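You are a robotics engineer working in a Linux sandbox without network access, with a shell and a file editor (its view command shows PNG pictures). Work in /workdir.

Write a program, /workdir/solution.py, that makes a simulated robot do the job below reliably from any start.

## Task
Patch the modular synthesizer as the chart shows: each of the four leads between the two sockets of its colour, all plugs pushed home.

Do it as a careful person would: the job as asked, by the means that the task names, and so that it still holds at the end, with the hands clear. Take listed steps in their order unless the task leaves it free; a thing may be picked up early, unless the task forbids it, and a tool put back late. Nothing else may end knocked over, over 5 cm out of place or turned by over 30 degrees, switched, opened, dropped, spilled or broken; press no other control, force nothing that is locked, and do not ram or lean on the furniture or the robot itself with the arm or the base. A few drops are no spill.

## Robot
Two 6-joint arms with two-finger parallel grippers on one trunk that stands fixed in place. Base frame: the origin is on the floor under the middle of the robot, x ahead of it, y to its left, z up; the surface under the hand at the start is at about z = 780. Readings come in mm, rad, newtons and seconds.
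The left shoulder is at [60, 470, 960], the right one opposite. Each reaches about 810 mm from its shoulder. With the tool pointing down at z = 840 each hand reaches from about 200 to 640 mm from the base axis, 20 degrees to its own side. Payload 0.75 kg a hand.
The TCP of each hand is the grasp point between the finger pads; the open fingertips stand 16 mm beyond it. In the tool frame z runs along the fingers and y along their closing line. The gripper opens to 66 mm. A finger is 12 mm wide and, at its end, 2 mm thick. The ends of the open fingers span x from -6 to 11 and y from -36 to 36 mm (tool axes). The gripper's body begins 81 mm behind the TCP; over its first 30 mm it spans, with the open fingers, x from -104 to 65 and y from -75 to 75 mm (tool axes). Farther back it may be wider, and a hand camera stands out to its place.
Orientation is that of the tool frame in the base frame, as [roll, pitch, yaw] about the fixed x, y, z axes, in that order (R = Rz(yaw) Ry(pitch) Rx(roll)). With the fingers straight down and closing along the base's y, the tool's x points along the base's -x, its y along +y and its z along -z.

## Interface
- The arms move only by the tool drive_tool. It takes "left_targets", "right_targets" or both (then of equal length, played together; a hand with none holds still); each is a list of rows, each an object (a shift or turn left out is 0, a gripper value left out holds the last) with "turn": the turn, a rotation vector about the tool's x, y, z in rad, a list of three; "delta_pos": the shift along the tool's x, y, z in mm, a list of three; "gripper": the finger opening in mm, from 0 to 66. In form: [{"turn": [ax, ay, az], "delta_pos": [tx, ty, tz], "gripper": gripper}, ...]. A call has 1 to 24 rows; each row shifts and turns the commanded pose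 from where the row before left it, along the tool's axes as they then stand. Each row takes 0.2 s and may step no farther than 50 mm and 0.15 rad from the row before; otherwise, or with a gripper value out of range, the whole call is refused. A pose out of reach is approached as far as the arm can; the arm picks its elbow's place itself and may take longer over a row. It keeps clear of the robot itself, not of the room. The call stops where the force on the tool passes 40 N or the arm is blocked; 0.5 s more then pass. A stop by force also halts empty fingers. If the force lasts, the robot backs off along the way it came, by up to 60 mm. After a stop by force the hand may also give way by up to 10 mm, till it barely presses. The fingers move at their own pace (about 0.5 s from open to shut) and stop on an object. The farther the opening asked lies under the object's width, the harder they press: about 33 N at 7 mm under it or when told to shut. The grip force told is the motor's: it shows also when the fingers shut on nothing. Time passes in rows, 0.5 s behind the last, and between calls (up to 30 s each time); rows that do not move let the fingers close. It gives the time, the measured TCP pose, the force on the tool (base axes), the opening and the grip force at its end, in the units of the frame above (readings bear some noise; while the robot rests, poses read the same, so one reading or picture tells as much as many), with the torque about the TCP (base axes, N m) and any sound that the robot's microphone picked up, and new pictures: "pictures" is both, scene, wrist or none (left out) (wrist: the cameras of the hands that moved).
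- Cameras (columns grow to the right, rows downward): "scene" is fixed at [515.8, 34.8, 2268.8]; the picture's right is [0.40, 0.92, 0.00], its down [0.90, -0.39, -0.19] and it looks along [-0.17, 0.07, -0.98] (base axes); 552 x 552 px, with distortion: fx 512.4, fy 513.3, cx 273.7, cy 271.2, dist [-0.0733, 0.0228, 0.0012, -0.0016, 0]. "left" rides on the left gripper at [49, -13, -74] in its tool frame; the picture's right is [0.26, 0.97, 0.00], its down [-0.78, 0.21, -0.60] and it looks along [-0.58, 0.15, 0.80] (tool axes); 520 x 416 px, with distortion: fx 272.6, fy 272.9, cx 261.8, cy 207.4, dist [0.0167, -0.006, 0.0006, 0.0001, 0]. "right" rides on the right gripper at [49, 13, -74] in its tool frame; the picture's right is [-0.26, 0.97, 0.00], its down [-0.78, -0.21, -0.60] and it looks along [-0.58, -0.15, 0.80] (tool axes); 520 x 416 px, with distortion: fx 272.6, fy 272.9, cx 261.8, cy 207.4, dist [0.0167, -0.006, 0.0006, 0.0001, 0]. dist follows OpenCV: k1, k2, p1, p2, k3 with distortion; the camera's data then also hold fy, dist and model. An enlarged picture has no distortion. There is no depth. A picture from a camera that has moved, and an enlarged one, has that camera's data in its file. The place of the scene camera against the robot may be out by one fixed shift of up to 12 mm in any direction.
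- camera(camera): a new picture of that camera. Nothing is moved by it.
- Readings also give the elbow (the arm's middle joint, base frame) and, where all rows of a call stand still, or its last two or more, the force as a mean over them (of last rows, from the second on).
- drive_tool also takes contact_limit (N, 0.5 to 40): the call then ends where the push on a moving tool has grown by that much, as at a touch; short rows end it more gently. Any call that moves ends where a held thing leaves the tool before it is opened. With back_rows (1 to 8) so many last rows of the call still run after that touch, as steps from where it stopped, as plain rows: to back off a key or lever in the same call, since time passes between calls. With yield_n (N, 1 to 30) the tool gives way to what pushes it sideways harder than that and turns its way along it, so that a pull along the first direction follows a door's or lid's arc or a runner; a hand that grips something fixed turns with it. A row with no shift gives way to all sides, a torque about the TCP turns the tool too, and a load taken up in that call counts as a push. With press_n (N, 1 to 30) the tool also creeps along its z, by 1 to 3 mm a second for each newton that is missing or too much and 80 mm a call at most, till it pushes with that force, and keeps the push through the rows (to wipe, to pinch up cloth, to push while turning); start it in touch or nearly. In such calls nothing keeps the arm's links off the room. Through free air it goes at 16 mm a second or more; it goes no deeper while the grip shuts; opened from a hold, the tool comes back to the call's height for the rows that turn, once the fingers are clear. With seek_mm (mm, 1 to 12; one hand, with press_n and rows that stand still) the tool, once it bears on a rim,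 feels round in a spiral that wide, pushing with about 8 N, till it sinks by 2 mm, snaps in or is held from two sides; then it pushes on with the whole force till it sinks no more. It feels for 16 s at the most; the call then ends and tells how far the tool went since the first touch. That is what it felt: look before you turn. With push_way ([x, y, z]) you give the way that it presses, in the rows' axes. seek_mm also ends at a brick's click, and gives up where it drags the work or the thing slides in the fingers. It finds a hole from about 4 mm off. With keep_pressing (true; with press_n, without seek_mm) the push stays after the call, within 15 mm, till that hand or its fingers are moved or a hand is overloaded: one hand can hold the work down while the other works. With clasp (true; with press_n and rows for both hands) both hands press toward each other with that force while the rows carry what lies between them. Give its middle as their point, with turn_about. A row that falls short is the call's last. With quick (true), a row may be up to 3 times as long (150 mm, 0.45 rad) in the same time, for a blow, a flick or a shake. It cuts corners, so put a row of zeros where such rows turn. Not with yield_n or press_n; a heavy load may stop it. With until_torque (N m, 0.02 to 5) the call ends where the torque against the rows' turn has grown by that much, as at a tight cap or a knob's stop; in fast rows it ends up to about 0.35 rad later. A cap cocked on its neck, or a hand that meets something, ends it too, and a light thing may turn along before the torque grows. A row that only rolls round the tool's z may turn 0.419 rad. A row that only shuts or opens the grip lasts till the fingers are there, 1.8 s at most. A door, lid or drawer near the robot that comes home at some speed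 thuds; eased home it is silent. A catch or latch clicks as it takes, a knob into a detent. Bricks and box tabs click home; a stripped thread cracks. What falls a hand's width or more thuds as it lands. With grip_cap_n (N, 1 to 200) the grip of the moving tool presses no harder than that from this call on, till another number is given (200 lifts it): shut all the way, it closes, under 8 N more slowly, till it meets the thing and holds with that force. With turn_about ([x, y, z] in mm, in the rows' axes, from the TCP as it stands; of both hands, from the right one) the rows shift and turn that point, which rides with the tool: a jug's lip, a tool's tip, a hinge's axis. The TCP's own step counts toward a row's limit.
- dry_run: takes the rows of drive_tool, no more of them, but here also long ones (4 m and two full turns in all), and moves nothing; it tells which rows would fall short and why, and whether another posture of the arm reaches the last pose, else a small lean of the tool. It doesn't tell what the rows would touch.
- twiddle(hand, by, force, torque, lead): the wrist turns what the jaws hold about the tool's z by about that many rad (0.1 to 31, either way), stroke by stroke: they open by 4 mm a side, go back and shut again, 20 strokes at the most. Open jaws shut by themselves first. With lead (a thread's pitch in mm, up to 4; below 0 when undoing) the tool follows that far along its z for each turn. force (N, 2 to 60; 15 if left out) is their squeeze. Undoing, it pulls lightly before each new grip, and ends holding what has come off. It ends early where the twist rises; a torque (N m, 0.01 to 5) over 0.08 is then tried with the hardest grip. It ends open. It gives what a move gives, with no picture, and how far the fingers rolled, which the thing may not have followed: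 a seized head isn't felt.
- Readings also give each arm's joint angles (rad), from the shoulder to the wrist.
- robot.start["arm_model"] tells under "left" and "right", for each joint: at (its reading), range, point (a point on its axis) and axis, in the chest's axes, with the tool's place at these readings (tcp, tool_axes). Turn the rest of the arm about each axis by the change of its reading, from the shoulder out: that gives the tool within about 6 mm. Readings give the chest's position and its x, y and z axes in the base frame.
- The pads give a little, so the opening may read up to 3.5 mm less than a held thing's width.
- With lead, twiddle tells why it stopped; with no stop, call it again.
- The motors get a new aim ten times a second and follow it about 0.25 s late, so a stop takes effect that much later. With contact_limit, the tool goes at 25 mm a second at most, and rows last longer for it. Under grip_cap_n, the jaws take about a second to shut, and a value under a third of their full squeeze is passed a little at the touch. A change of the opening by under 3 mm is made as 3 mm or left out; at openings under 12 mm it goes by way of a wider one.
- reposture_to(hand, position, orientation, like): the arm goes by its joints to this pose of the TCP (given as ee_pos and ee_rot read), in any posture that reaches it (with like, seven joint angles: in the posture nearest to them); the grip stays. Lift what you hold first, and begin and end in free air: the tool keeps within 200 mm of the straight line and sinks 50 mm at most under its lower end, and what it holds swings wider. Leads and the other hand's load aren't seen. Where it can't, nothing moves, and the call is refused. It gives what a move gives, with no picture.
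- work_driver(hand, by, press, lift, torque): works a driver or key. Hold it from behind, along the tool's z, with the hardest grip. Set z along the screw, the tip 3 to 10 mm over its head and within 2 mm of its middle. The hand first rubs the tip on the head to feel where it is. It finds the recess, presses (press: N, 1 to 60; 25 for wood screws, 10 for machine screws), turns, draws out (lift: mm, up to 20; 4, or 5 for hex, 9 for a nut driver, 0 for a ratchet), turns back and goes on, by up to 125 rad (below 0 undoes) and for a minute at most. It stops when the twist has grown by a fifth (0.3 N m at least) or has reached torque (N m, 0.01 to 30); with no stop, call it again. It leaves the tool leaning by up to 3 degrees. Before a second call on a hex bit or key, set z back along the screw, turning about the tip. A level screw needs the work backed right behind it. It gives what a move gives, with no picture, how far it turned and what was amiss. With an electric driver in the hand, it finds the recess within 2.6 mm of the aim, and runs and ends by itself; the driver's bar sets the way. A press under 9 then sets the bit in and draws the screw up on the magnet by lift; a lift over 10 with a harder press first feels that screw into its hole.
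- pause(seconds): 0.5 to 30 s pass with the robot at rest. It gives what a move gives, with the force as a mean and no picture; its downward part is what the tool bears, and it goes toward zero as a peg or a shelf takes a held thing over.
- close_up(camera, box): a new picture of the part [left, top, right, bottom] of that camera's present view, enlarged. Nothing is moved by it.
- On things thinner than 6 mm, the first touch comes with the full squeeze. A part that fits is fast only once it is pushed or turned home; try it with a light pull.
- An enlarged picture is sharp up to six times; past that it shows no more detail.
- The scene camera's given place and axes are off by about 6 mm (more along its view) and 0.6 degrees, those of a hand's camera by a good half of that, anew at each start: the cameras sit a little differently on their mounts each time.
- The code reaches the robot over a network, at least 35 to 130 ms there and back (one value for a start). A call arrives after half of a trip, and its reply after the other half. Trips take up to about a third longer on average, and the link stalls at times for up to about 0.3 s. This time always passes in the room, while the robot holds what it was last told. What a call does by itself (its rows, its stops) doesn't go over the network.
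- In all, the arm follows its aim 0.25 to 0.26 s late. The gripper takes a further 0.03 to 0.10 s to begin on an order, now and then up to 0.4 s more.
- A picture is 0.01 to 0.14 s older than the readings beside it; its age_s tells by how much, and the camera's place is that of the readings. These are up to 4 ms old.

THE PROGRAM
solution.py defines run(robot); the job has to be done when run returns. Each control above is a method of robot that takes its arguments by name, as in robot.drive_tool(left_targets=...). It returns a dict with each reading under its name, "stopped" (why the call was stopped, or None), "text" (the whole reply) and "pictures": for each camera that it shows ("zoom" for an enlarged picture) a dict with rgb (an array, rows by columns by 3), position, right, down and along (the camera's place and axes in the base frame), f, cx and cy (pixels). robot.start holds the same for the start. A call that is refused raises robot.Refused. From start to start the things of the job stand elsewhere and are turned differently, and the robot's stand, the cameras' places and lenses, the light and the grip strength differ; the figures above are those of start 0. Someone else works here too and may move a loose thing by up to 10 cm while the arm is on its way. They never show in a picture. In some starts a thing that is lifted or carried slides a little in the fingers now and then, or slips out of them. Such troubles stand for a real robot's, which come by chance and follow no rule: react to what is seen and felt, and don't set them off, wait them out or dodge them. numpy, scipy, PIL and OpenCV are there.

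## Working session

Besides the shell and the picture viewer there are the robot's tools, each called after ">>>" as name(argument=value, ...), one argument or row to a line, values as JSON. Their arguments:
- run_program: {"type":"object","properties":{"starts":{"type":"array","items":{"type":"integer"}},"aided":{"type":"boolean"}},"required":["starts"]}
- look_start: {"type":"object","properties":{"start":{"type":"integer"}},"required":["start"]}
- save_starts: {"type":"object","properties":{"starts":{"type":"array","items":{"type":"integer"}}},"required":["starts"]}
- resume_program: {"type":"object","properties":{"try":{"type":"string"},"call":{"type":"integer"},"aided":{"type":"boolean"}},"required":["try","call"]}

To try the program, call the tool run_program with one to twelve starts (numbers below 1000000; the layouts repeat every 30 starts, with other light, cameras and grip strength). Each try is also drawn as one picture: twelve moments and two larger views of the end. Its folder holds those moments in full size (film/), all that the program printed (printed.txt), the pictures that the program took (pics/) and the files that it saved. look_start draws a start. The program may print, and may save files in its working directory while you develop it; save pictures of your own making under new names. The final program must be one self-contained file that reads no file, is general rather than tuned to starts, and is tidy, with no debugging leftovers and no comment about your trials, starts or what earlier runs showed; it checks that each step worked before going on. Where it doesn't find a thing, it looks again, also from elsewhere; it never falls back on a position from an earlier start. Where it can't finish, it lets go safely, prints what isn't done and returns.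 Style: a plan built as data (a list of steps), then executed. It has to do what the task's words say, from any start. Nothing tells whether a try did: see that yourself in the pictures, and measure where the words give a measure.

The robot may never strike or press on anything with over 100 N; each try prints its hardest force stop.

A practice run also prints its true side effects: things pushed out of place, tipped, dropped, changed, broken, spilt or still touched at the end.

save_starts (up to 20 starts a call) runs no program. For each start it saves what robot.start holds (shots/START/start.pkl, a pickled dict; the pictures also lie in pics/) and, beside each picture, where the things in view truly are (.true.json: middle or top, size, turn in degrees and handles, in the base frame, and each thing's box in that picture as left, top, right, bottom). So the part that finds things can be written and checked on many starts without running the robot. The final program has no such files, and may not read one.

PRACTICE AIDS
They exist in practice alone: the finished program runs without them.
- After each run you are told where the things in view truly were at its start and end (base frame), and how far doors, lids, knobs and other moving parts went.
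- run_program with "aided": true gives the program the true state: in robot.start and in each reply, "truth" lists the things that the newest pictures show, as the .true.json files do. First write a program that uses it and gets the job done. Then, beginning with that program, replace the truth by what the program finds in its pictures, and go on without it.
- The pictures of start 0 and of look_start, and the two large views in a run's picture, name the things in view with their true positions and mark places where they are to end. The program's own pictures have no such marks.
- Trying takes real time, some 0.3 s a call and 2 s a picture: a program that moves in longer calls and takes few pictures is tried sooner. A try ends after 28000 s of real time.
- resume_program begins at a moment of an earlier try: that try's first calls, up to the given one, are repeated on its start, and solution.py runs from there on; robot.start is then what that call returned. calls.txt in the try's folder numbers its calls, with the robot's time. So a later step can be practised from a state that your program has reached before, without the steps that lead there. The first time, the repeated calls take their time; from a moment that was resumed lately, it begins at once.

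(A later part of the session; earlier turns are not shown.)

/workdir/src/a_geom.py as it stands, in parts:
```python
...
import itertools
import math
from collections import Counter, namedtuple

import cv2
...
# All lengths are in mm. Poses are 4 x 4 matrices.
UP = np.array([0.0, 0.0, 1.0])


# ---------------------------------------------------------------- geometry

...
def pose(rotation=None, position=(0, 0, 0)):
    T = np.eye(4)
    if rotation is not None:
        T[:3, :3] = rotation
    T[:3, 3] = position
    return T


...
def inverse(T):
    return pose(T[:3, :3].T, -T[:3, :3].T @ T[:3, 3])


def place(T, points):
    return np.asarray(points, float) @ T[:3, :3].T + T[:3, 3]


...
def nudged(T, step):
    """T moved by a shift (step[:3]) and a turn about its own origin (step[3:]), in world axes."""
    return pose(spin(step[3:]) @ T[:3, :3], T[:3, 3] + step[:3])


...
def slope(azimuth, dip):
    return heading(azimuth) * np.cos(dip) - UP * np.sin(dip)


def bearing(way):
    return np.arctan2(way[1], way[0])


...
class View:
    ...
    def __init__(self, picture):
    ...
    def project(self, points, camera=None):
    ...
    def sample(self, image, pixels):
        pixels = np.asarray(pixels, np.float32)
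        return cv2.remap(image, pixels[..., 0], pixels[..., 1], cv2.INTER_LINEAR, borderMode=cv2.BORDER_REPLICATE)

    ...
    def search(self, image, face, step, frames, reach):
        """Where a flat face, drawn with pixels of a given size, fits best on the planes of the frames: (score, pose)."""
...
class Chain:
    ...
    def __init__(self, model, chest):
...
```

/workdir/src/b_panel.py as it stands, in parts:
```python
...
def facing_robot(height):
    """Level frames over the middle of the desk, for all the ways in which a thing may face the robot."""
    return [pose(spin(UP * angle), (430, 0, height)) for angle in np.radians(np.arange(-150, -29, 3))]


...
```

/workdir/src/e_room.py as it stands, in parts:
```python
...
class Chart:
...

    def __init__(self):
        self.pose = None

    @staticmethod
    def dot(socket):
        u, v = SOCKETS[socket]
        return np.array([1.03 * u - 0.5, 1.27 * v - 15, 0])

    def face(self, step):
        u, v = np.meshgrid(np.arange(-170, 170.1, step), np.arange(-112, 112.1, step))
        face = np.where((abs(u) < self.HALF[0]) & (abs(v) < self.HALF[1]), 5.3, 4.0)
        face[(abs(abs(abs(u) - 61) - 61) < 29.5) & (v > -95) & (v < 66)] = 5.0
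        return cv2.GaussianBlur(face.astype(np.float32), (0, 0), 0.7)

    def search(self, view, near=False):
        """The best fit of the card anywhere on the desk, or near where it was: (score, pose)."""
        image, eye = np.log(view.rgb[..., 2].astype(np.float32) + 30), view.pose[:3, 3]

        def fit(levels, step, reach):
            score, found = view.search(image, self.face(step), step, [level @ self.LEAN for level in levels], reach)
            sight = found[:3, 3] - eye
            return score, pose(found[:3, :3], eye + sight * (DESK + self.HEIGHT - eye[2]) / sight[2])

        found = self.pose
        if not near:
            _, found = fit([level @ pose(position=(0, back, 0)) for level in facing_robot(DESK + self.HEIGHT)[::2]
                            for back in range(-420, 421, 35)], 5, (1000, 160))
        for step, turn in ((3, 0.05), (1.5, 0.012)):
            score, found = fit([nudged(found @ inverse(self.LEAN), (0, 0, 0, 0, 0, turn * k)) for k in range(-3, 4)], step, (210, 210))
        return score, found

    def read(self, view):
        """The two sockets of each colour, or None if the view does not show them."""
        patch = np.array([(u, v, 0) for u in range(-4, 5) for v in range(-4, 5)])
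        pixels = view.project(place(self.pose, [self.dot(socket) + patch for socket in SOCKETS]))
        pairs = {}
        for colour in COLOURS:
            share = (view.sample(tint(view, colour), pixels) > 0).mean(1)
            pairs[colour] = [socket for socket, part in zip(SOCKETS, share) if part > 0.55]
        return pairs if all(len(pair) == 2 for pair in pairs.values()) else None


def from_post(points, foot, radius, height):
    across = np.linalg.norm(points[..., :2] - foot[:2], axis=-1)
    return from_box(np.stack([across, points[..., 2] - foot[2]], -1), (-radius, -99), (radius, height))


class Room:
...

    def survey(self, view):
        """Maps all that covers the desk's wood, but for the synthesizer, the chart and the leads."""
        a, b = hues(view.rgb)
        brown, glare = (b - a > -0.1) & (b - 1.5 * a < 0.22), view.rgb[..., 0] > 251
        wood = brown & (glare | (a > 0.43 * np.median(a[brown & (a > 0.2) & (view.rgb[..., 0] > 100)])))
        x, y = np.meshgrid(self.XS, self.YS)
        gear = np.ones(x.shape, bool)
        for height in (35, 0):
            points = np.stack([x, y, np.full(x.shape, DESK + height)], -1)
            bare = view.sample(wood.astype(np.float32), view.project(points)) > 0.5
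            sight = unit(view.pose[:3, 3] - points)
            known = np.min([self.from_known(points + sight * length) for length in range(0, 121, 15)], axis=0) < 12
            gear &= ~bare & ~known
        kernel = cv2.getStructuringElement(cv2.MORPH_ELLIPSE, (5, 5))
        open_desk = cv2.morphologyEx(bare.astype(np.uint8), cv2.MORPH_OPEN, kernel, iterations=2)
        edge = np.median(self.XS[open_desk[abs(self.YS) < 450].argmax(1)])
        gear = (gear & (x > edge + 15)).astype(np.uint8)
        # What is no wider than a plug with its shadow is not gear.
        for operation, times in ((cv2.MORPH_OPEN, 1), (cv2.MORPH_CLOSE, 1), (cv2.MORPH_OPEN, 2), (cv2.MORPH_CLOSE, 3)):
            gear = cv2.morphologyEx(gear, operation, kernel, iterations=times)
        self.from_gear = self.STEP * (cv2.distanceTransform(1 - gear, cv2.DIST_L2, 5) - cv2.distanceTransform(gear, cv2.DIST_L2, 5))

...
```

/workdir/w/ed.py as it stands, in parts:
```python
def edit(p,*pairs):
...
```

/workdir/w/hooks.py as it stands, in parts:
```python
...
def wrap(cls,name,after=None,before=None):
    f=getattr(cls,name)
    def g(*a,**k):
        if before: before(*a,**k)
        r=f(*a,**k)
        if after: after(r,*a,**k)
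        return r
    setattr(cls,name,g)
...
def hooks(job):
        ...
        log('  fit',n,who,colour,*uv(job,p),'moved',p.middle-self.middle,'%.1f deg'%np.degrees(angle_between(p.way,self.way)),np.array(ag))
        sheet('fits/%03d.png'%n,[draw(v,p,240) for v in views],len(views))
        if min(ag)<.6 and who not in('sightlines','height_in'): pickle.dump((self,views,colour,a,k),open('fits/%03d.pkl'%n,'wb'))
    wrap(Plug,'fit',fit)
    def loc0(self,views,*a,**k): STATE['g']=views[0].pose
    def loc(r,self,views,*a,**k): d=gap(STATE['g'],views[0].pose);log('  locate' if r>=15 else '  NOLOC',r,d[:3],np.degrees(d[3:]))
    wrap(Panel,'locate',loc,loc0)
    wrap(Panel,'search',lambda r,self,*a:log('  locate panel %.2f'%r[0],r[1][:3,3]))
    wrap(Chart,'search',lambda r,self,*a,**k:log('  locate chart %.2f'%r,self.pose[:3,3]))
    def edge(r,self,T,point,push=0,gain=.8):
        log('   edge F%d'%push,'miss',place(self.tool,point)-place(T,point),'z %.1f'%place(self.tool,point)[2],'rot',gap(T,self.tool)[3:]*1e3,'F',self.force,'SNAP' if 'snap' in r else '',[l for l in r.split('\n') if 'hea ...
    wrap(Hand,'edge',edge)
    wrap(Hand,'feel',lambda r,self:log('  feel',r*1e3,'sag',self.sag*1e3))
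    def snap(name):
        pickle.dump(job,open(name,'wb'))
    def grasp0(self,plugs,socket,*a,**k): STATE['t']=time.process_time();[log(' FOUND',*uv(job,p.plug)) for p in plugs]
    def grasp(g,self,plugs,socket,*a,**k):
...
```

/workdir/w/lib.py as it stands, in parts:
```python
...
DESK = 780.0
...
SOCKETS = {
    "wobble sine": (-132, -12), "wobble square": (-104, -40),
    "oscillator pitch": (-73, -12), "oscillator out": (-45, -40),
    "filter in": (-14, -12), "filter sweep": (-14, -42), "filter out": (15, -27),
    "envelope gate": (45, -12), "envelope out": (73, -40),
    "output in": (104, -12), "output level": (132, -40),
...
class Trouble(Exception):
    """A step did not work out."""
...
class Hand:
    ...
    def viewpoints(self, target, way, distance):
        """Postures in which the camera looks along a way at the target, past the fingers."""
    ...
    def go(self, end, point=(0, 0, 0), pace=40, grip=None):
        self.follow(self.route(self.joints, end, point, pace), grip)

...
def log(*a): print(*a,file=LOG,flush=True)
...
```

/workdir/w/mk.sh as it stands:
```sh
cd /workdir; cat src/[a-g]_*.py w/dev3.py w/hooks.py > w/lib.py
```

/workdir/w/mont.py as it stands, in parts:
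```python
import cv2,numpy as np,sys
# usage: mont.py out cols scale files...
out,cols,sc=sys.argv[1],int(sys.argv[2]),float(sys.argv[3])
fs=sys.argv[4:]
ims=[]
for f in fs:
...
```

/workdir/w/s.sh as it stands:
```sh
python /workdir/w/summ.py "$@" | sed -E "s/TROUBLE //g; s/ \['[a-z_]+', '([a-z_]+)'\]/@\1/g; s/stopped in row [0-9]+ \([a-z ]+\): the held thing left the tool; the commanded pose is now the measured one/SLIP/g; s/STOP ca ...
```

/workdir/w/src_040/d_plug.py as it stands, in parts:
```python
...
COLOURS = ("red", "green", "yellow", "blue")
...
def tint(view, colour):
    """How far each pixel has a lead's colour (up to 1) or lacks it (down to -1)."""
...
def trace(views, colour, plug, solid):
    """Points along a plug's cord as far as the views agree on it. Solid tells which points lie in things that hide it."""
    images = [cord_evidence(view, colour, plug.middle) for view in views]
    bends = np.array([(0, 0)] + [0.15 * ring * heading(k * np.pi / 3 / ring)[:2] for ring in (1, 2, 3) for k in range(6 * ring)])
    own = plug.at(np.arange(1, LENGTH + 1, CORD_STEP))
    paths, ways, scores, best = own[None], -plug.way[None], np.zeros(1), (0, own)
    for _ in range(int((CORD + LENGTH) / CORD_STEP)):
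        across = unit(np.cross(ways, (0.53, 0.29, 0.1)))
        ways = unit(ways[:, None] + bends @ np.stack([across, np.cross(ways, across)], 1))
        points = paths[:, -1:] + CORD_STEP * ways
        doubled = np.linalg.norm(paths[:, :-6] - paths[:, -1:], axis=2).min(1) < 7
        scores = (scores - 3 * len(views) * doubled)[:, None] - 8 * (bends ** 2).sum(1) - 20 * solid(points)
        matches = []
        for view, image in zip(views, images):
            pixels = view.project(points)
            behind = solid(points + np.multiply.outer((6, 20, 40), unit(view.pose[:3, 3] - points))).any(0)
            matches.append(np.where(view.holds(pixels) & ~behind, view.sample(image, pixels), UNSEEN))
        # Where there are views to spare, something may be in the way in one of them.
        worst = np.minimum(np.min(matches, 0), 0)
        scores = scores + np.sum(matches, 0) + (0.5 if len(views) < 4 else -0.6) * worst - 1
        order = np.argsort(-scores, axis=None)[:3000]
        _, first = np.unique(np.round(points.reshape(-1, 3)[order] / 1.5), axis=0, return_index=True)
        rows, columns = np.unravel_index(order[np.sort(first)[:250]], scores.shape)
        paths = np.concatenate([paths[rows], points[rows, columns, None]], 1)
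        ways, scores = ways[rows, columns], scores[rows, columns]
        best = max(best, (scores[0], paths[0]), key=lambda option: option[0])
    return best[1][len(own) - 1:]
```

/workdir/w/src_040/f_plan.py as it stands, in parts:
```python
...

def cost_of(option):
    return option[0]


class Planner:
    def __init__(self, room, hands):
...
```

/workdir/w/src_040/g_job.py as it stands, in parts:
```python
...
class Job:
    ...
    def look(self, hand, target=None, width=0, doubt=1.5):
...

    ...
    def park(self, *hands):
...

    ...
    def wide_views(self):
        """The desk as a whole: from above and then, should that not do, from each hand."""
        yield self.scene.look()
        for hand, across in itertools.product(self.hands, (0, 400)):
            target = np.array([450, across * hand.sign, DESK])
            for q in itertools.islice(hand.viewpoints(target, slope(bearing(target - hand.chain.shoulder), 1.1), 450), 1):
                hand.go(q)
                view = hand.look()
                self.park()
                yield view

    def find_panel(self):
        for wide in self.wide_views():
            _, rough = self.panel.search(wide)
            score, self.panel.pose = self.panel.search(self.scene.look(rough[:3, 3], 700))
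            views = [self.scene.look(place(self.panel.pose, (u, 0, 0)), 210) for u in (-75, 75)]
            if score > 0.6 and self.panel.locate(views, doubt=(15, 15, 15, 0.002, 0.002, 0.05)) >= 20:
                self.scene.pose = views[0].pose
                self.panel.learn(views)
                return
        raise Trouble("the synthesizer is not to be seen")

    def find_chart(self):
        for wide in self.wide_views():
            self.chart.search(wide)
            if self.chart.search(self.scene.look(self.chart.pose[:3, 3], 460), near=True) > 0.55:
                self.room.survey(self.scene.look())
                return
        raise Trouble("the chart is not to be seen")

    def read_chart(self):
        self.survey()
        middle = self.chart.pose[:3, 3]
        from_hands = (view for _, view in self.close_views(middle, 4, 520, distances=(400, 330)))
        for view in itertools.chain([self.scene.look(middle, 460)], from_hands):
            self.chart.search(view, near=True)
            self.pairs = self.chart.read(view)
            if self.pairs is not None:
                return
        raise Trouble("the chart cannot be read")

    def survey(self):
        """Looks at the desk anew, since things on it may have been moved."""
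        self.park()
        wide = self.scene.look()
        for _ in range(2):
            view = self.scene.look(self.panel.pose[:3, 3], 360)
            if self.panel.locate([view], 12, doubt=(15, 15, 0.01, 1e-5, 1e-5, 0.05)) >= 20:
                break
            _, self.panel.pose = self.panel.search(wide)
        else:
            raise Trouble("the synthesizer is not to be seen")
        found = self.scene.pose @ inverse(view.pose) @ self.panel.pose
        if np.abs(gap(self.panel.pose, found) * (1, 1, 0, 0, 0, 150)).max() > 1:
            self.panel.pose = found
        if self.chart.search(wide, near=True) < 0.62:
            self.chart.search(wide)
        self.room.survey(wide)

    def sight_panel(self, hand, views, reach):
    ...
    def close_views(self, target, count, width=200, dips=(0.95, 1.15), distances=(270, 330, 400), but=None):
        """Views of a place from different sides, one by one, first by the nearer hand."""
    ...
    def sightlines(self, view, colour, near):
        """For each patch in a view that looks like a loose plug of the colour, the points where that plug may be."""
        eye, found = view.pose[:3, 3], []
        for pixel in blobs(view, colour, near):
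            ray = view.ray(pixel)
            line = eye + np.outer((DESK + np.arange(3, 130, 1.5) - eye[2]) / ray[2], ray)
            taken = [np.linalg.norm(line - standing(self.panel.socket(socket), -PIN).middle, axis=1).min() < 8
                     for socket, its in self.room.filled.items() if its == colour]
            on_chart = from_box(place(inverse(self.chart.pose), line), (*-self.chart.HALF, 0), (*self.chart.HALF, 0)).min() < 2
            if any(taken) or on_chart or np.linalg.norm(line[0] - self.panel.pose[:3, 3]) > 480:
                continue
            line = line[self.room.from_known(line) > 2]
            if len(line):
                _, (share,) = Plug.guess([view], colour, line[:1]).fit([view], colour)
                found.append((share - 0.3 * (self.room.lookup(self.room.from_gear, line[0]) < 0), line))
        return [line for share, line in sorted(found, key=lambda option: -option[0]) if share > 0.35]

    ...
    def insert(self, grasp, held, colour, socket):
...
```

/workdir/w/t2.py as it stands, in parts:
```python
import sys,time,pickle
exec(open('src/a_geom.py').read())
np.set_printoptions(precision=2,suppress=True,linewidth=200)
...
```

```bash
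cd /workdir; cat > /tmp/e3.py <<'E'
import sys;sys.path.insert(0,'/workdir/w')
from ed import edit
edit('src/e_room.py',
(("    def __init__(self):\n        self.pose = None\n\n    @staticmethod\n    def dot","def from_post"),
'''    def __init__(self):
        self.pose = None
        # How well it fitted the scene camera's picture when it was found.
        self.match = 0

    @staticmethod
    def dot(socket):
        u, v = SOCKETS[socket]
        return np.array([1.03 * u - 0.5, 1.27 * v - 15, 0])

    def face(self, step):
        u, v = np.meshgrid(np.arange(-185, 185.1, step), np.arange(-127, 127.1, step))
        face = np.where((abs(u) < self.HALF[0]) & (abs(v) < self.HALF[1]), 5.3, 4.0)
        face[(abs(abs(abs(u) - 61) - 61) < 29.5) & (v > -95) & (v < 66)] = 5.0
        return cv2.GaussianBlur(face.astype(np.float32), (0, 0), 0.7)

    def fits(self, view, levels, step, reach):
        """The best fit of the card where it leans on each of the level frames, best first: (score, pose)."""
        image, face, eye, found = np.log(view.rgb[..., 2].astype(np.float32) + 30), self.face(step), view.pose[:3, 3], []
        for level in levels:
            score, T = view.search(image, face, step, [level @ self.LEAN], reach)
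            sight = T[:3, 3] - eye
            found.append((score, pose(T[:3, :3], eye + sight * (DESK + self.HEIGHT - eye[2]) / sight[2])))
        return sorted(found, key=score_of, reverse=True)

    def candidates(self, view):
        """The few places on the desk at which a view shows something like the card."""
        levels = [level @ pose(position=(0, back, 0))
                  for level in facing_robot(DESK + self.HEIGHT)[::2] for back in range(-420, 421, 35)]
        found = []
        for _, T in self.fits(view, levels, 5, (1000, 170)):
            if all(np.linalg.norm((T - other)[:3, 3]) > 150 for other in found):
                found.append(T)
        return found[:3]

    def refine(self, view, T):
        """The best fit near a pose: (score, pose)."""
        for step, turn in ((3, 0.05), (1.5, 0.012)):
            levels = [nudged(T @ inverse(self.LEAN), (0, 0, 0, 0, 0, turn * k)) for k in range(-3, 4)]
            score, T = self.fits(view, levels, step, (230, 200))[0]
        return score, T

    def read(self, view, T):
        """The two sockets of each colour on a card at this pose, or None if the view does not show them."""
        patch = np.array([(u, v, 0) for u in range(-4, 5) for v in range(-4, 5)])
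        pixels = view.project(place(T, [self.dot(socket) + patch for socket in SOCKETS]))
        pairs = {}
        for colour in COLOURS:
            share = (view.sample(tint(view, colour), pixels) > 0).mean(1)
            pairs[colour] = [socket for socket, part in zip(SOCKETS, share) if part > 0.55]
        return pairs if all(len(pair) == 2 for pair in pairs.values()) else None


'''))
edit('src/f_plan.py',('''def cost_of(option):
    return option[0]


''',''))
edit('src/a_geom.py',('''UP = np.array([0.0, 0.0, 1.0])
''','''UP = np.array([0.0, 0.0, 1.0])
# Options are tuples that begin with their cost, or their score.
cost_of = score_of = operator.itemgetter(0)
'''),("import math\n","import math\nimport operator\n"))
edit('src/d_plug.py',("key=lambda option: option[0])","key=score_of)"))
edit('src/g_job.py',
("sorted(found, key=lambda option: -option[0])","sorted(found, key=score_of, reverse=True)"),
(("        for hand, across in itertools.product(self.hands, (0, 400)):","    def find_panel"),
'''        for hand, (across, dip) in itertools.product(self.hands, ((560, 1.45), (80, 1.2))):
            target = np.array([380, across * hand.sign, DESK])
            for q in itertools.islice(hand.viewpoints(target, slope(bearing(target - hand.chain.shoulder), dip), 500), 1):
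                hand.go(q, grip=66)
                view = hand.look()
                self.park()
                yield view

'''),
(("    def find_chart(self):","    def survey"),
'''    def find_chart(self):
        """Of the things that look like the chart, takes the one that fits best; one that can be read goes first."""
        best = (0.55, None)
        for wide in self.wide_views():
            for rough in self.chart.candidates(wide):
                for view in (wide, self.scene.look(rough[:3, 3], 460)):
                    score, found = self.chart.refine(view, rough)
                    best = max(best, (score + (self.chart.read(view, found) is not None), found), key=score_of)
            if best[0] > 0.8:
                break
        if best[1] is None:
            raise Trouble("the chart is not to be seen")
        wide = self.scene.look()
        self.chart.pose, self.chart.match = best[1], self.chart.refine(wide, best[1])[0]
        self.room.survey(wide)

    def read_chart(self):
        self.survey()
        middle = place(self.chart.pose, (0, -45, 0))
        from_hands = (view for _, view in self.close_views(middle, 4, 520, dips=(1.15, 1.35), distances=(470, 400, 330)))
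        for view in itertools.chain([self.scene.look(middle, 500)], from_hands):
            self.pairs = self.chart.read(view, self.chart.refine(view, self.chart.pose)[1])
            if self.pairs is not None:
                return
        raise Trouble("the chart cannot be read")

'''),
("""        if self.chart.search(wide, near=True) < 0.62:
            self.chart.search(wide)
        self.room.survey(wide)
""","""        score, found = self.chart.refine(wide, self.chart.pose)
        if score < self.chart.match - 0.12:
            self.find_chart()
        elif score > 0.6:
            self.chart.pose = found
        self.room.survey(wide)
"""))
edit('w/hooks.py',("wrap(Chart,'search',lambda r,self,*a,**k:log('  locate chart %.2f'%r,self.pose[:3,3]))","wrap(Chart,'refine',lambda r,self,v,*a,**k:log('  locate chart %.2f'%r[0],r[1][:3,3],self.read(v,r[1]) is not None))"))
E
python /tmp/e3.py; sh w/mk.sh; for k in 159 99 134 64 67; do sh w/s.sh runs/045_start$k | cut -c1-520; done
```

```text
== runs/045_start159 s1 [316. -29. 830.] 0 r-4 g95 y-11 b77
y fil.out #44: s2 (247,-34,-44>-1.0,-0.1,0.0) (241,9,-44>-1.0,-0.1,0.0) R1 A45 c7.7 n3.7 az-48 SH c0 b0 R B90 to [250 -0 -42. s3 (247,-34,-44>-1.0,-0.1,-0.0) (248,0,-43>-1.0,-0.1,-0.0) R1 A45 c3.5 n0.6 az-48 [0 0 34] h127 v-27 0.0+0.0 h0.3
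y out.in #133: s4 (204,-38,-33>0.6,-0.5,-0.6) R0 A52 c0.7 n0.0 az108 [0 0 34] h127 v-22 0.0+0.0 h0.2
g fil.sweep #236: s5 (-217,117,-45>1.0,0.1,0.0) (-222,72,-45>1.0,0.1,0.0) L0 A60 c13.4 n1.4 az-84 SH c3 b0 L B90 to [-220 -0 -42. s6 (-224,109,-45>0.9,0.4,0.0) (-219,4,-45>1.0,-0.0,-0.0) L0 B38 c8.0 n0.7 az-132 SH c1 b0 L A90 to [-220 40 -42. s7 (-215,41,-45>1.0,-0.1,0.0) (-218,4,-45>1.0,-0.0,-0.0) L0 A52 c8.4 n2.0 az-96 [0 0 34] h127 v-42 0.0+0.0 hinf h0.3
g wob.sine #397: s8 (-182,-21,-30>-0.3,-0.7,-0.7) L0 A45 c0.6 n0.0 az-96 [0 0 34] h127 v-11 0.0+0.0 h0.4
r fil.in #475: s9 (-177,70,-41>-1.0,-0.1,-0.3) NG SH c9 b0 L B90 to [-220 -0 -42. CORD 350.0 [-180. -14. -45.]; SH c14 b109 L B75 to [-138 66 10.1 s10 (-216,0,-46>0.3,0.9,0.0) (-226,-59,-37>-0.9,-0.2,-0.5) L0 B38 c15.0 n0.0 az-132 SH c10 b0 L B90 to [-250 -0 -42. CORD 350.0 [-229. -38. -36.]; SH c9 b64 L A45 to [-232 -83 -38.4 the red lead is not in the fingers@take;
r fil.in #583: s11 (-215,1,-46>0.3,1.0,0.0) (-231,-63,-41>-0.9,-0.3,-0.3) L0 B38 c15.4 n0.0 az-132 SH c10 b0 L B90 to [-250 -0 -42. CORD 345.0 [-245. -63. -52.]; SH c9 b79 L B60 to [-214 -47 -27. s12 (-224,-25,-46>-0.2,1.0,-0.0) (-217,-72,-38>-0.8,-0.3,-0.5) L1 A38 c14.5 n1.3 az-60 [-69 -40 12] h105 v-81 0.0+3.2 h0.2
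r osc.out #705: s13 (-191,-12,-45>-0.6,0.8,-0.0) NG SH c10 b0 L B90 to [-250 1 -35.2 CORD 330.0 [-172. -48. -16.]; SH c10 b119 L A60 to [-172 -21 14.2 s14 (-189,14,-45>-0.5,0.9,0.0) NG SH c12 b0 L B90 to [-250 1 -35.2 CORD 330.0 [-173. -23. -17.]; SH c9 b119 L A60 to [-168 6 12. s15 (-196,1,-45>-0.7,0.7,-0.0) NG SH c11 b0 L B90 to [-250 1 -35.2 CORD 295.0 [-218. 12. -50.]; SH c6 b59 L A75 to [-226 12 -27.3 the red lead is not in the fingers@take;
r osc.out #851: s16 (-196,1,-45>-0.7,0.7,-0.0) NG SH c12 b0 L B90 to [-250 1 -35.2 CORD 295.0 [-219. 10. -51.]; SH c6 b59 L B75 to [-227 11 -28.3 the red lead is not in the fingers@take;
r osc.out #900: s17 (-196,1,-45>-0.7,0.7,-0.0) NG SH c12 b0 L A90 to [-250 1 -35.2 CORD 300.0 [-222. 13. -52.]; SH c7 b59 L A90 to [-226 11 -27.3 the red lead is not in the fingers@take;
r osc.out #952: s18 (-196,0,-45>-0.7,0.7,-0.0) NG SH c11 b0 L A90 to [-250 1 -35.2 CORD 295.0 [-217. 11. -50.]; SH c7 b59 L A75 to [-225 11 -27.3 the red lead is not in the fingers@take;
b env.out #999: s19 (242,99,-44>-1.0,-0.1,-0.0) (247,55,-44>-1.0,-0.1,-0.0) R0 A52 c7.1 n0.0 az84 [55 -6 57] h150 v-45 0.0+0.0 h0.3
b out.level #1082: s20 (194,20,-29>0.6,-0.3,-0.7) R0 A52 c0.6 n0.0 az108 [0 0 34] h127 v-40 0.0+0.0 h0.3
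inspect #1162: s21 h0.6 h0.3 h0.9 h0.1 h0.2 h0.2 h0.5 h0.3
r osc.out #1203: s22 (-197,3,-46>-0.7,0.7,-0.0) NG SH c13 b0 L B90 to [-250 1 -35.2 CORD 295.0 [-219. 13. -52.]; SH c7 b59 L A90 to [-227 13 -28.3 the red lead is not in the fingers@take;
r osc.out #1255: s23 (-197,2,-45>-0.7,0.7,-0.0) NG SH c13 b0 L A90 to [-250 1 -35.2 CORD 295.0 [-218. 12. -52.]; SH c7 b59 L A90 to [-226 12 -29. the red lead is not in the fingers@take;
r osc.out #1307: s24 (-199,0,-45>-0.7,0.7,-0.0) NG SH c12 b0 L B90 to [-250 1 -35.2 CORD 295.0 [-217. 6. -51.]; SH c6 b59 L B75 to [-225 7 -27.
== runs/045_start99 s1 [322. -35. 830.] 0 r-4 g95 y-11 b78
y fil.out #41: s2 (241,9,-43>-1.0,-0.1,0.0) (247,-34,-43>-1.0,-0.1,0.0) R0 A52 c4.8 n2.9 az-48 [0 0 34] h127 v-27 0.0+0.0 h0.9 h0.6
y out.in #117: s3 (203,-31,-32>0.7,-0.4,-0.6) R0 A45 c0.6 n0.0 az96 [0 0 34] h127 v-22 0.0+0.0 h0.3
r fil.in #191: s4 (-213,16,-46>0.9,-0.3,0.0) (-224,-26,-46>0.9,-0.3,0.0) L0 B45 c8.1 n0.8 az-144 SH c2 b0 L B75 to [-250 40 -42. s5 (-250,-13,-46>1.0,-0.3,-0.0) (-248,40,-45>1.0,-0.2,-0.0) L1 A52 c4.3 n0.0 az-36 [0 0 34] h127 v-12 0.0+0.0 h0.2
r osc.out #305: s6 (-228,-14,-39>-0.7,-0.6,-0.4) L0 B45 c2.0 n0.0 az-108 [0 0 34] h127 v-40 0.0+0.0 h0.5
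b env.out #380: s7 (247,55,-44>-1.0,-0.1,0.0) (243,99,-44>-1.0,-0.1,-0.0) R1 A60 c7.5 n0.0 az84 SH c3 b0 R B90 to [250 -0 -42. s8 (242,97,-44>-1.0,0.2,0.0) (249,0,-44>-1.0,-0.1,0.0) R0 A52 c6.4 n0.0 az84 [55 -6 57] h150 v-45 0.0+0.0 h0.4
b out.level #493: s9 (207,-10,-34>0.7,-0.5,-0.6) R0 A60 c1.3 n0.0 az120 [0 0 34] h127 v-40 0.0+0.0 h0.4
g wob.sine #573: s10 (-214,113,-45>0.4,0.9,0.0) (-166,69,-45>0.5,0.9,-0.0) L0 B60 c7.3 n0.0 az-132 SH NONE CORD 345.0 [-159. 83. -48.]; SH c5 b64 L B90 to [-284 -0 -42. s11 (-219,-1,-45>1.0,-0.2,-0.1) (-229,44,-45>0.8,0.6,-0.0) L1 B52 c7.6 n0.1 az-132 SH c1 b0 L B90 to [-220 40 -42. s12 (-231,11,-44>0.8,-0.6,-0.0) (-220,39,-45>1.0,-0.0,0.0) L1 A52 c2.9 n0.0 az36 [0 0 34] h127 v-12 0.0+0.6 h0.5
g fil.sweep #737: s13 (-207,23,-25>0.3,-0.1,0.9) NG SH NONE CORD 350.0 [-211. 26. -45.]; SH c22 b44 L A90 to [-198 -46 6.1 s14 (-177,-26,-25>0.0,-0.5,-0.9) L0 A38 c1.5 n0.0 az-24 [-23 -51 57] h150 v-92 0.0+0.0 h0.3
inspect #862: s15 hinf h9.0 hinf hinf hinf h0.4 h0.2 h0.2 hinf h0.2 h0.5 h0.2 h0.4 h0.6
== runs/045_start134 s1 [379. 10. 830.] -3 r-113 g26 y-120 b24
y fil.out #43: s2 (147,-99,-44>-1.0,0.1,-0.0) (143,-143,-44>-1.0,0.1,0.0) R0 A60 c6.2 n3.0 az-12 [0 0 34] h127 v-97 0.0+0.0 h0.8 h0.2
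y out.in #109: s3 (135,-115,-33>0.3,-0.8,-0.6) R0 A52 c0.6 n0.0 az-12 [0 0 34] h127 v-116 0.0+0.0 h0.4
r fil.in #169: s4 (-248,-135,-47>1.0,0.1,0.0) (-255,-91,-47>1.0,0.1,-0.0) L1 A52 c3.9 n0.1 az-12 [0 0 34] h127 v-93 0.0+0.0 h0.5
r osc.out #241: s5 (-185,-67,-33>-0.3,-0.7,-0.6) L0 A45 c0.6 n0.0 az-96 [0 0 34] h127 v-49 0.0+0.0 h0.3
b env.out #310: s6 (219,2,-44>-1.0,0.2,-0.0) (227,45,-44>-1.0,0.2,-0.0) R1 A60 c2.0 n0.0 az-36 [0 0 34] h150 v-40 0.0+0.0 h0.3
b out.level #383: s7 NG CORD 350.0 [172. -17. -52.]; SH c1 b59 R A75 to [218 -33 0.9 s8 (254,7,-41>0.8,0.6,-0.3) R0 B60 c2.2 n0.0 az120 [0 0 34] h127 v-40 0.0+0.0 h0.3
g fil.sweep #496: s9 (-217,45,-45>0.9,-0.4,-0.0) (-234,5,-45>0.9,-0.4,-0.0) L1 A60 c10.6 n0.0 az24 SH c3 b0 L B75 to [-250 40 -42. s10 (-235,0,-46>1.0,0.3,0.0) (-249,38,-46>0.9,0.3,0.0) L1 A52 c3.4 n0.1 az24 [25 -50 57] h150 v-91 0.0+0.0 the pin does not find the socket@insert;
g fil.sweep #701: s11 (-280,-127,-45>0.2,-1.0,-0.0) L0 A52 c2.3 n0.0 az0 [0 0 34] h127 v-120 0.0+0.0 h0.4
g wob.sine #770: s12 (-179,55,-33>-0.2,0.7,-0.7) L0 A52 c0.9 n0.0 az-120 [0 0 34] h127 v-12 0.0+0.0 h0.5
inspect #843: s13 h1.0 h0.3 h-0.2 hinf h0.5 h5.3 h0.2 h0.3 h0.3 hinf h0.3 h0.4
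== runs/045_start64 s1 [377. 67. 830.] -6 r-87 g38 y-15 b89
r fil.in #42: s2 (-231,-68,-45>0.9,0.4,0.0) (-212,-107,-45>0.9,0.4,0.0) L0 B52 c2.8 n0.0 az24 [0 0 34] h127 v-66 0.0+0.0 STOP call 91 out of reach; a pose was out of reach@send;
r fil.in #99: h5.5 h5.4 h5.4 h5.4 h5.2 h5.6
reseat r fil.in: s3 (-14,-12,18>0.0,0.0,-1.0) R0 A45 c0.4 n0.0 az24 h0.4
r osc.out #155: s4 (-179,-78,-33>-0.2,-0.8,-0.6) L0 A52 c0.8 n0.0 az-108 [0 0 34] h127 v-62 0.0+0.0 h0.4
y fil.out #221: s5 (263,6,-45>-1.0,-0.1,0.0) (269,-37,-45>-1.0,-0.1,0.0) R0 A60 c2.7 n0.0 az-0 [0 0 34] h127 v-27 0.0+0.0 h0.5
y out.in #302: s6 (195,-21,-30>0.6,-0.4,-0.7) R0 A45 c0.5 n0.0 az96 [0 0 34] h127 v-12 0.0+0.0 h0.4
g fil.sweep #378: s7 (-259,15,-45>1.0,0.0,0.0) (-260,59,-45>1.0,0.0,0.0) L1 A52 c3.2 n0.0 az24 [-15 -54 57] h150 v-138 0.0+0.0 h0.4
g wob.sine #452: s8 (-177,0,-27>-0.6,-0.1,-0.8) L0 A52 c0.7 n0.0 az-96 [0 0 34] h127 v-12 0.0+0.0 h0.4
b env.out #528: s9 (233,66,-44>-1.0,0.0,0.0) (234,110,-44>-1.0,0.0,0.0) R1 A60 c5.3 n0.0 az-24 [-17 -53 57] h150 v-93 0.0+0.0 h0.9 h0.3
b out.level #606: s10 NG CORD 350.0 [171. 11. -52.]; SH c1 b59 R B75 to [218 -33 0.9 s11 (248,6,-39>0.8,0.5,-0.4) R0 A60 c2.1 n0.0 az24 [0 0 34] h127 v-40 0.0+0.0 h0.5
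inspect #723: s12 h0.3 h0.4 h0.4 h0.2 hinf h0.2 h-0.2 h0.4 h0.3
== runs/045_start67 the left hand's camera does not find the panel@calibrate; s1 [360. -149. 830.] 3 r-69 g47 y-78 b16
y fil.out #61: s2 (232,-57,-44>-1.0,-0.2,-0.0) (239,-100,-44>-1.0,-0.1,-0.0) R0 A52 c1.1 n0.0 az-36 [0 0 34] h127 v-54 0.0+0.0 h0.6
y out.in #127: s3 (191,-67,-32>0.5,-0.6,-0.6) R0 A52 c0.6 n0.0 az96 [0 0 34] h127 v-50 0.0+0.0 h0.3
r fil.in #189: s4 (-249,-48,-45>1.0,0.1,-0.0) (-246,-91,-46>1.0,0.1,0.0) L0 B38 c5.6 n1.9 az-24 [0 0 34] h127 v-46 0.0+0.0 h0.2
r osc.out #257: s5 (-188,-42,-30>-0.5,-0.6,-0.7) L0 A52 c0.7 n0.0 az-96 [0 0 34] h127 v-40 0.0+0.0 h0.2
b env.out #328: s6 (217,38,-44>-1.0,0.1,-0.0) (214,-5,-43>-1.0,0.1,-0.0) R0 A52 c1.2 n0.0 az-24 [0 0 34] h149 v-40 0.0+0.0 h0.3
b out.level #400: s7 NG CORD 335.0 [182. -14. -32.]; SH c1 b44 R A75 to [231 -52 6.1 s8 (250,-81,-43>1.0,-0.2,-0.0) R0 B60 c3.0 n0.0 az84 [0 0 34] h127 v-78 0.0+0.0 h0.6
g fil.sweep #520: s9 (-209,68,-45>1.0,-0.2,0.0) (-218,25,-45>1.0,-0.2,-0.0) L0 A60 c11.3 n3.4 az-36 SH c3 b0 L B75 to [-220 -40 -42. s10 (-208,65,-45>1.0,0.2,0.0) (-218,-41,-45>1.0,-0.2,0.0) L0 A52 c8.7 n3.5 az-24 SH c4 b0 L B90 to [-220 -0 -42. s11 (-212,-44,-44>1.0,0.2,-0.0) (-219,0,-44>0.9,0.3,-0.0) L1 A52 c8.3 n4.5 az-24 [-25 -50 57] h150 v-91 0.0+0.0 h0.2
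g wob.sine #663: s12 (-173,-50,-27>-0.4,-0.4,-0.8) L0 A52 c0.7 n0.0 az-96 [0 0 34] h127 v-38 0.0+0.0 h0.4
inspect #734: s13 h0.7 h0.1 hinf h0.2 h-0.0 h0.5 hinf h0.6 h0.8 h0.4
```

```bash
cd /workdir; python w/mont.py /tmp/m.png 3 0.85 runs/045_start159/s{01,05,06,07,08,09,10,12,13,14,15,16}.png; grep -n "trace" runs/045_start159/log.txt | head -8;  grep -n "trace" runs/039_start39/log.txt | head -4
```

```text
40:  trace 17 yellow 48
41:  trace 18 yellow 71
60:  trace 25 yellow 68
61:  trace 26 yellow 68
106:  trace 34 yellow 71
184:  trace 42 yellow 71
185:  trace 43 yellow 68
191:  trace 48 green 71
36:  trace 13 yellow 68
37:  trace 14 yellow 68
83:  trace 22 yellow 71
152:  trace 29 yellow 69
```

View /tmp/m.png

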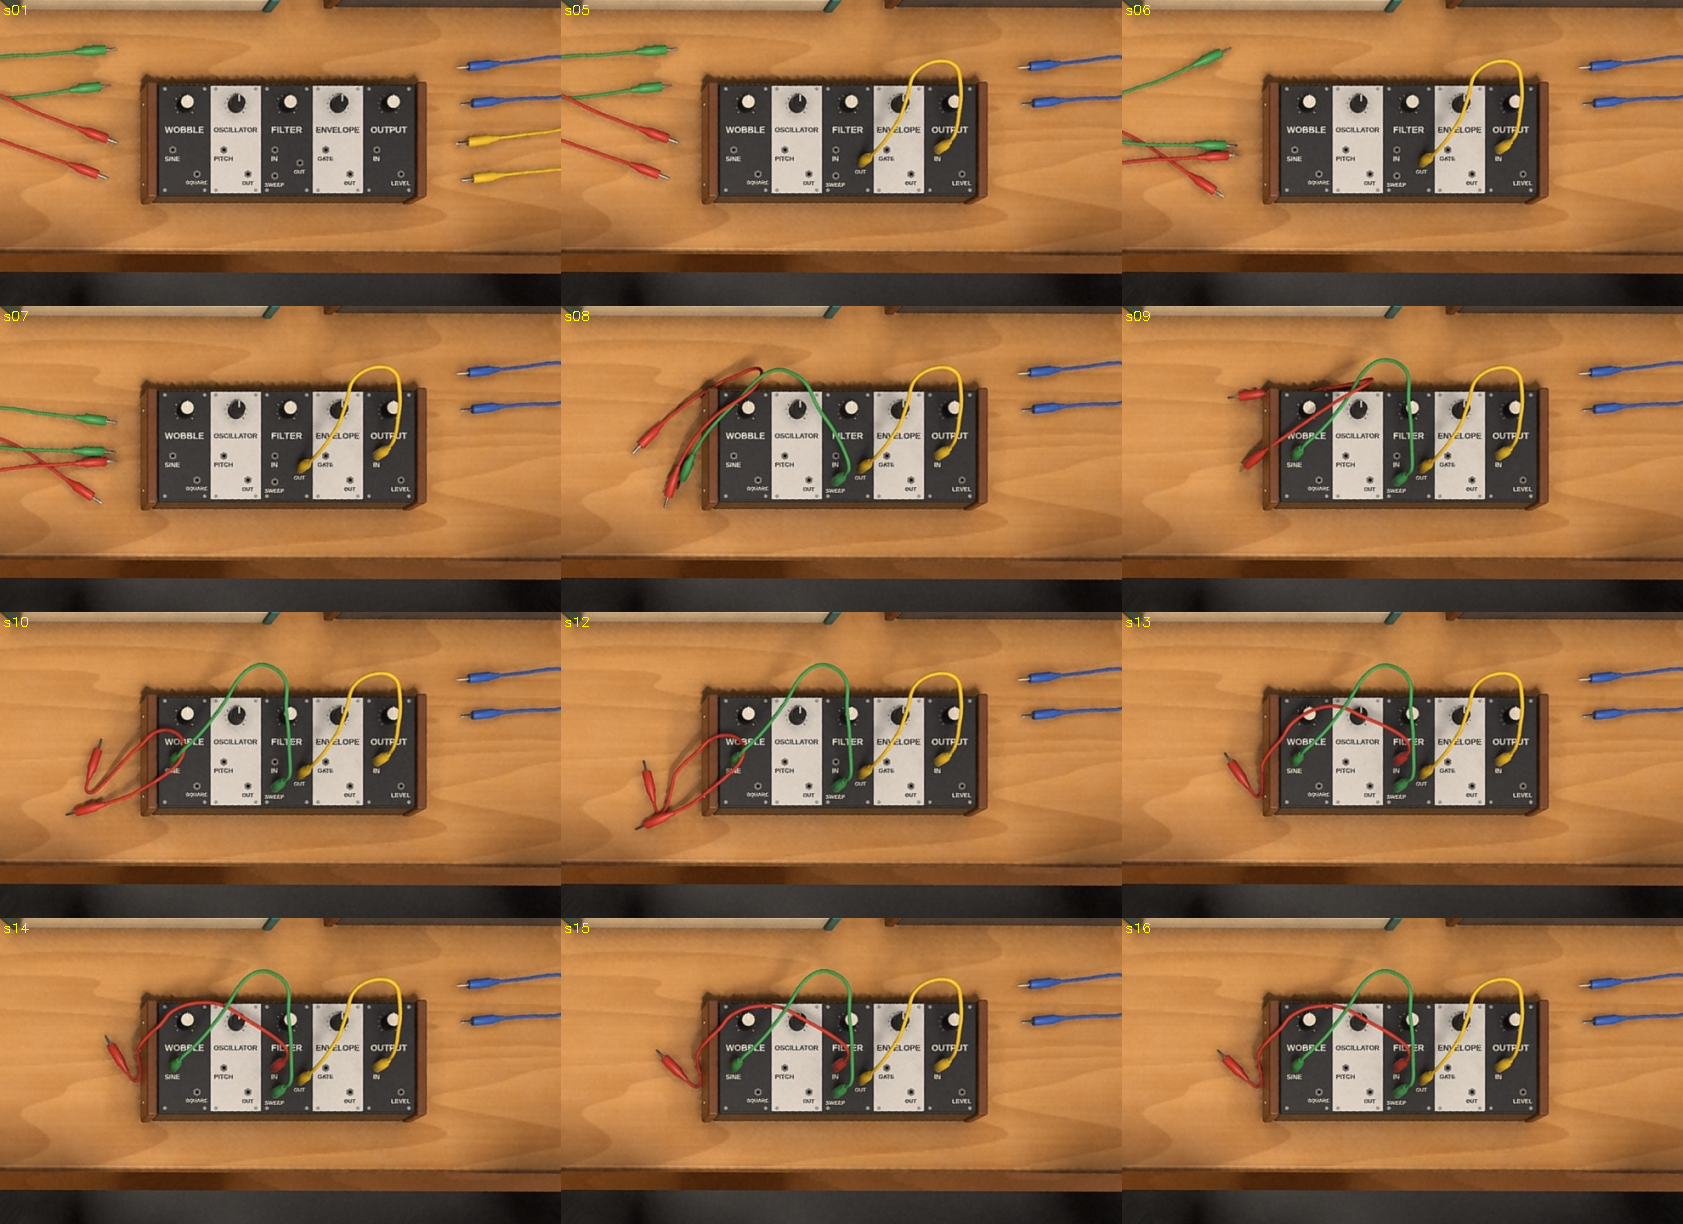

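```bash
cd /workdir; grep -n "trace" runs/045_start67/log.txt | sed -n '1,30p' | tr '\n' ' '; grep -n "trace" runs/045_start134/log.txt | head -2; python - <<'E'
import cv2,numpy as np
fs=['045_start159/fits/017.png','045_start159/fits/018.png','039_start39/fits/013.png']
import re
t=[l.split()[1] for l in open('/workdir/runs/045_start134/log.txt') if ' trace ' in l][:2]
fs+=['045_start134/fits/%03d.png'%int(k) for k in t]
ims=[cv2.imread('/workdir/runs/'+f) for f in fs];W=max(i.shape[1] for i in ims)
cv2.imwrite('/tmp/m.png',np.vstack([np.pad(i,((0,0),(0,W-i.shape[1]),(0,0))) for i in ims]))
E
```

```text
47:  trace 17 yellow 68 48:  trace 18 yellow 70 96:  trace 26 yellow 71 136:  trace 32 yellow 69 145:  trace 40 red 71 146:  trace 41 red 71 185:  trace 46 yellow 68 192:  trace 52 red 71 233:  trace 58 yellow 68 234:  trace 59 red 69 240:  trace 64 blue 70 241:  trace 65 blue 71 282:  trace 71 yellow 70 283:  trace 72 red 69 286:  trace 73 blue 68 294:  trace 74 yellow 68 295:  trace 75 red 70 299:  trace 78 blue 70 344:  trace 83 yellow 69 345:  trace 84 red 70 346:  trace 85 blue 39 347:  trace 86 blue 34 353:  trace 91 green 71 354:  trace 92 green 69 368:  trace 95 yellow 69 369:  trace 96 red 69 370:  trace 97 blue 38 371:  trace 98 blue 34 377:  trace 103 green 71 378:  trace 104 green 59 42:  trace 19 yellow 37
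43:  trace 20 yellow 39
```

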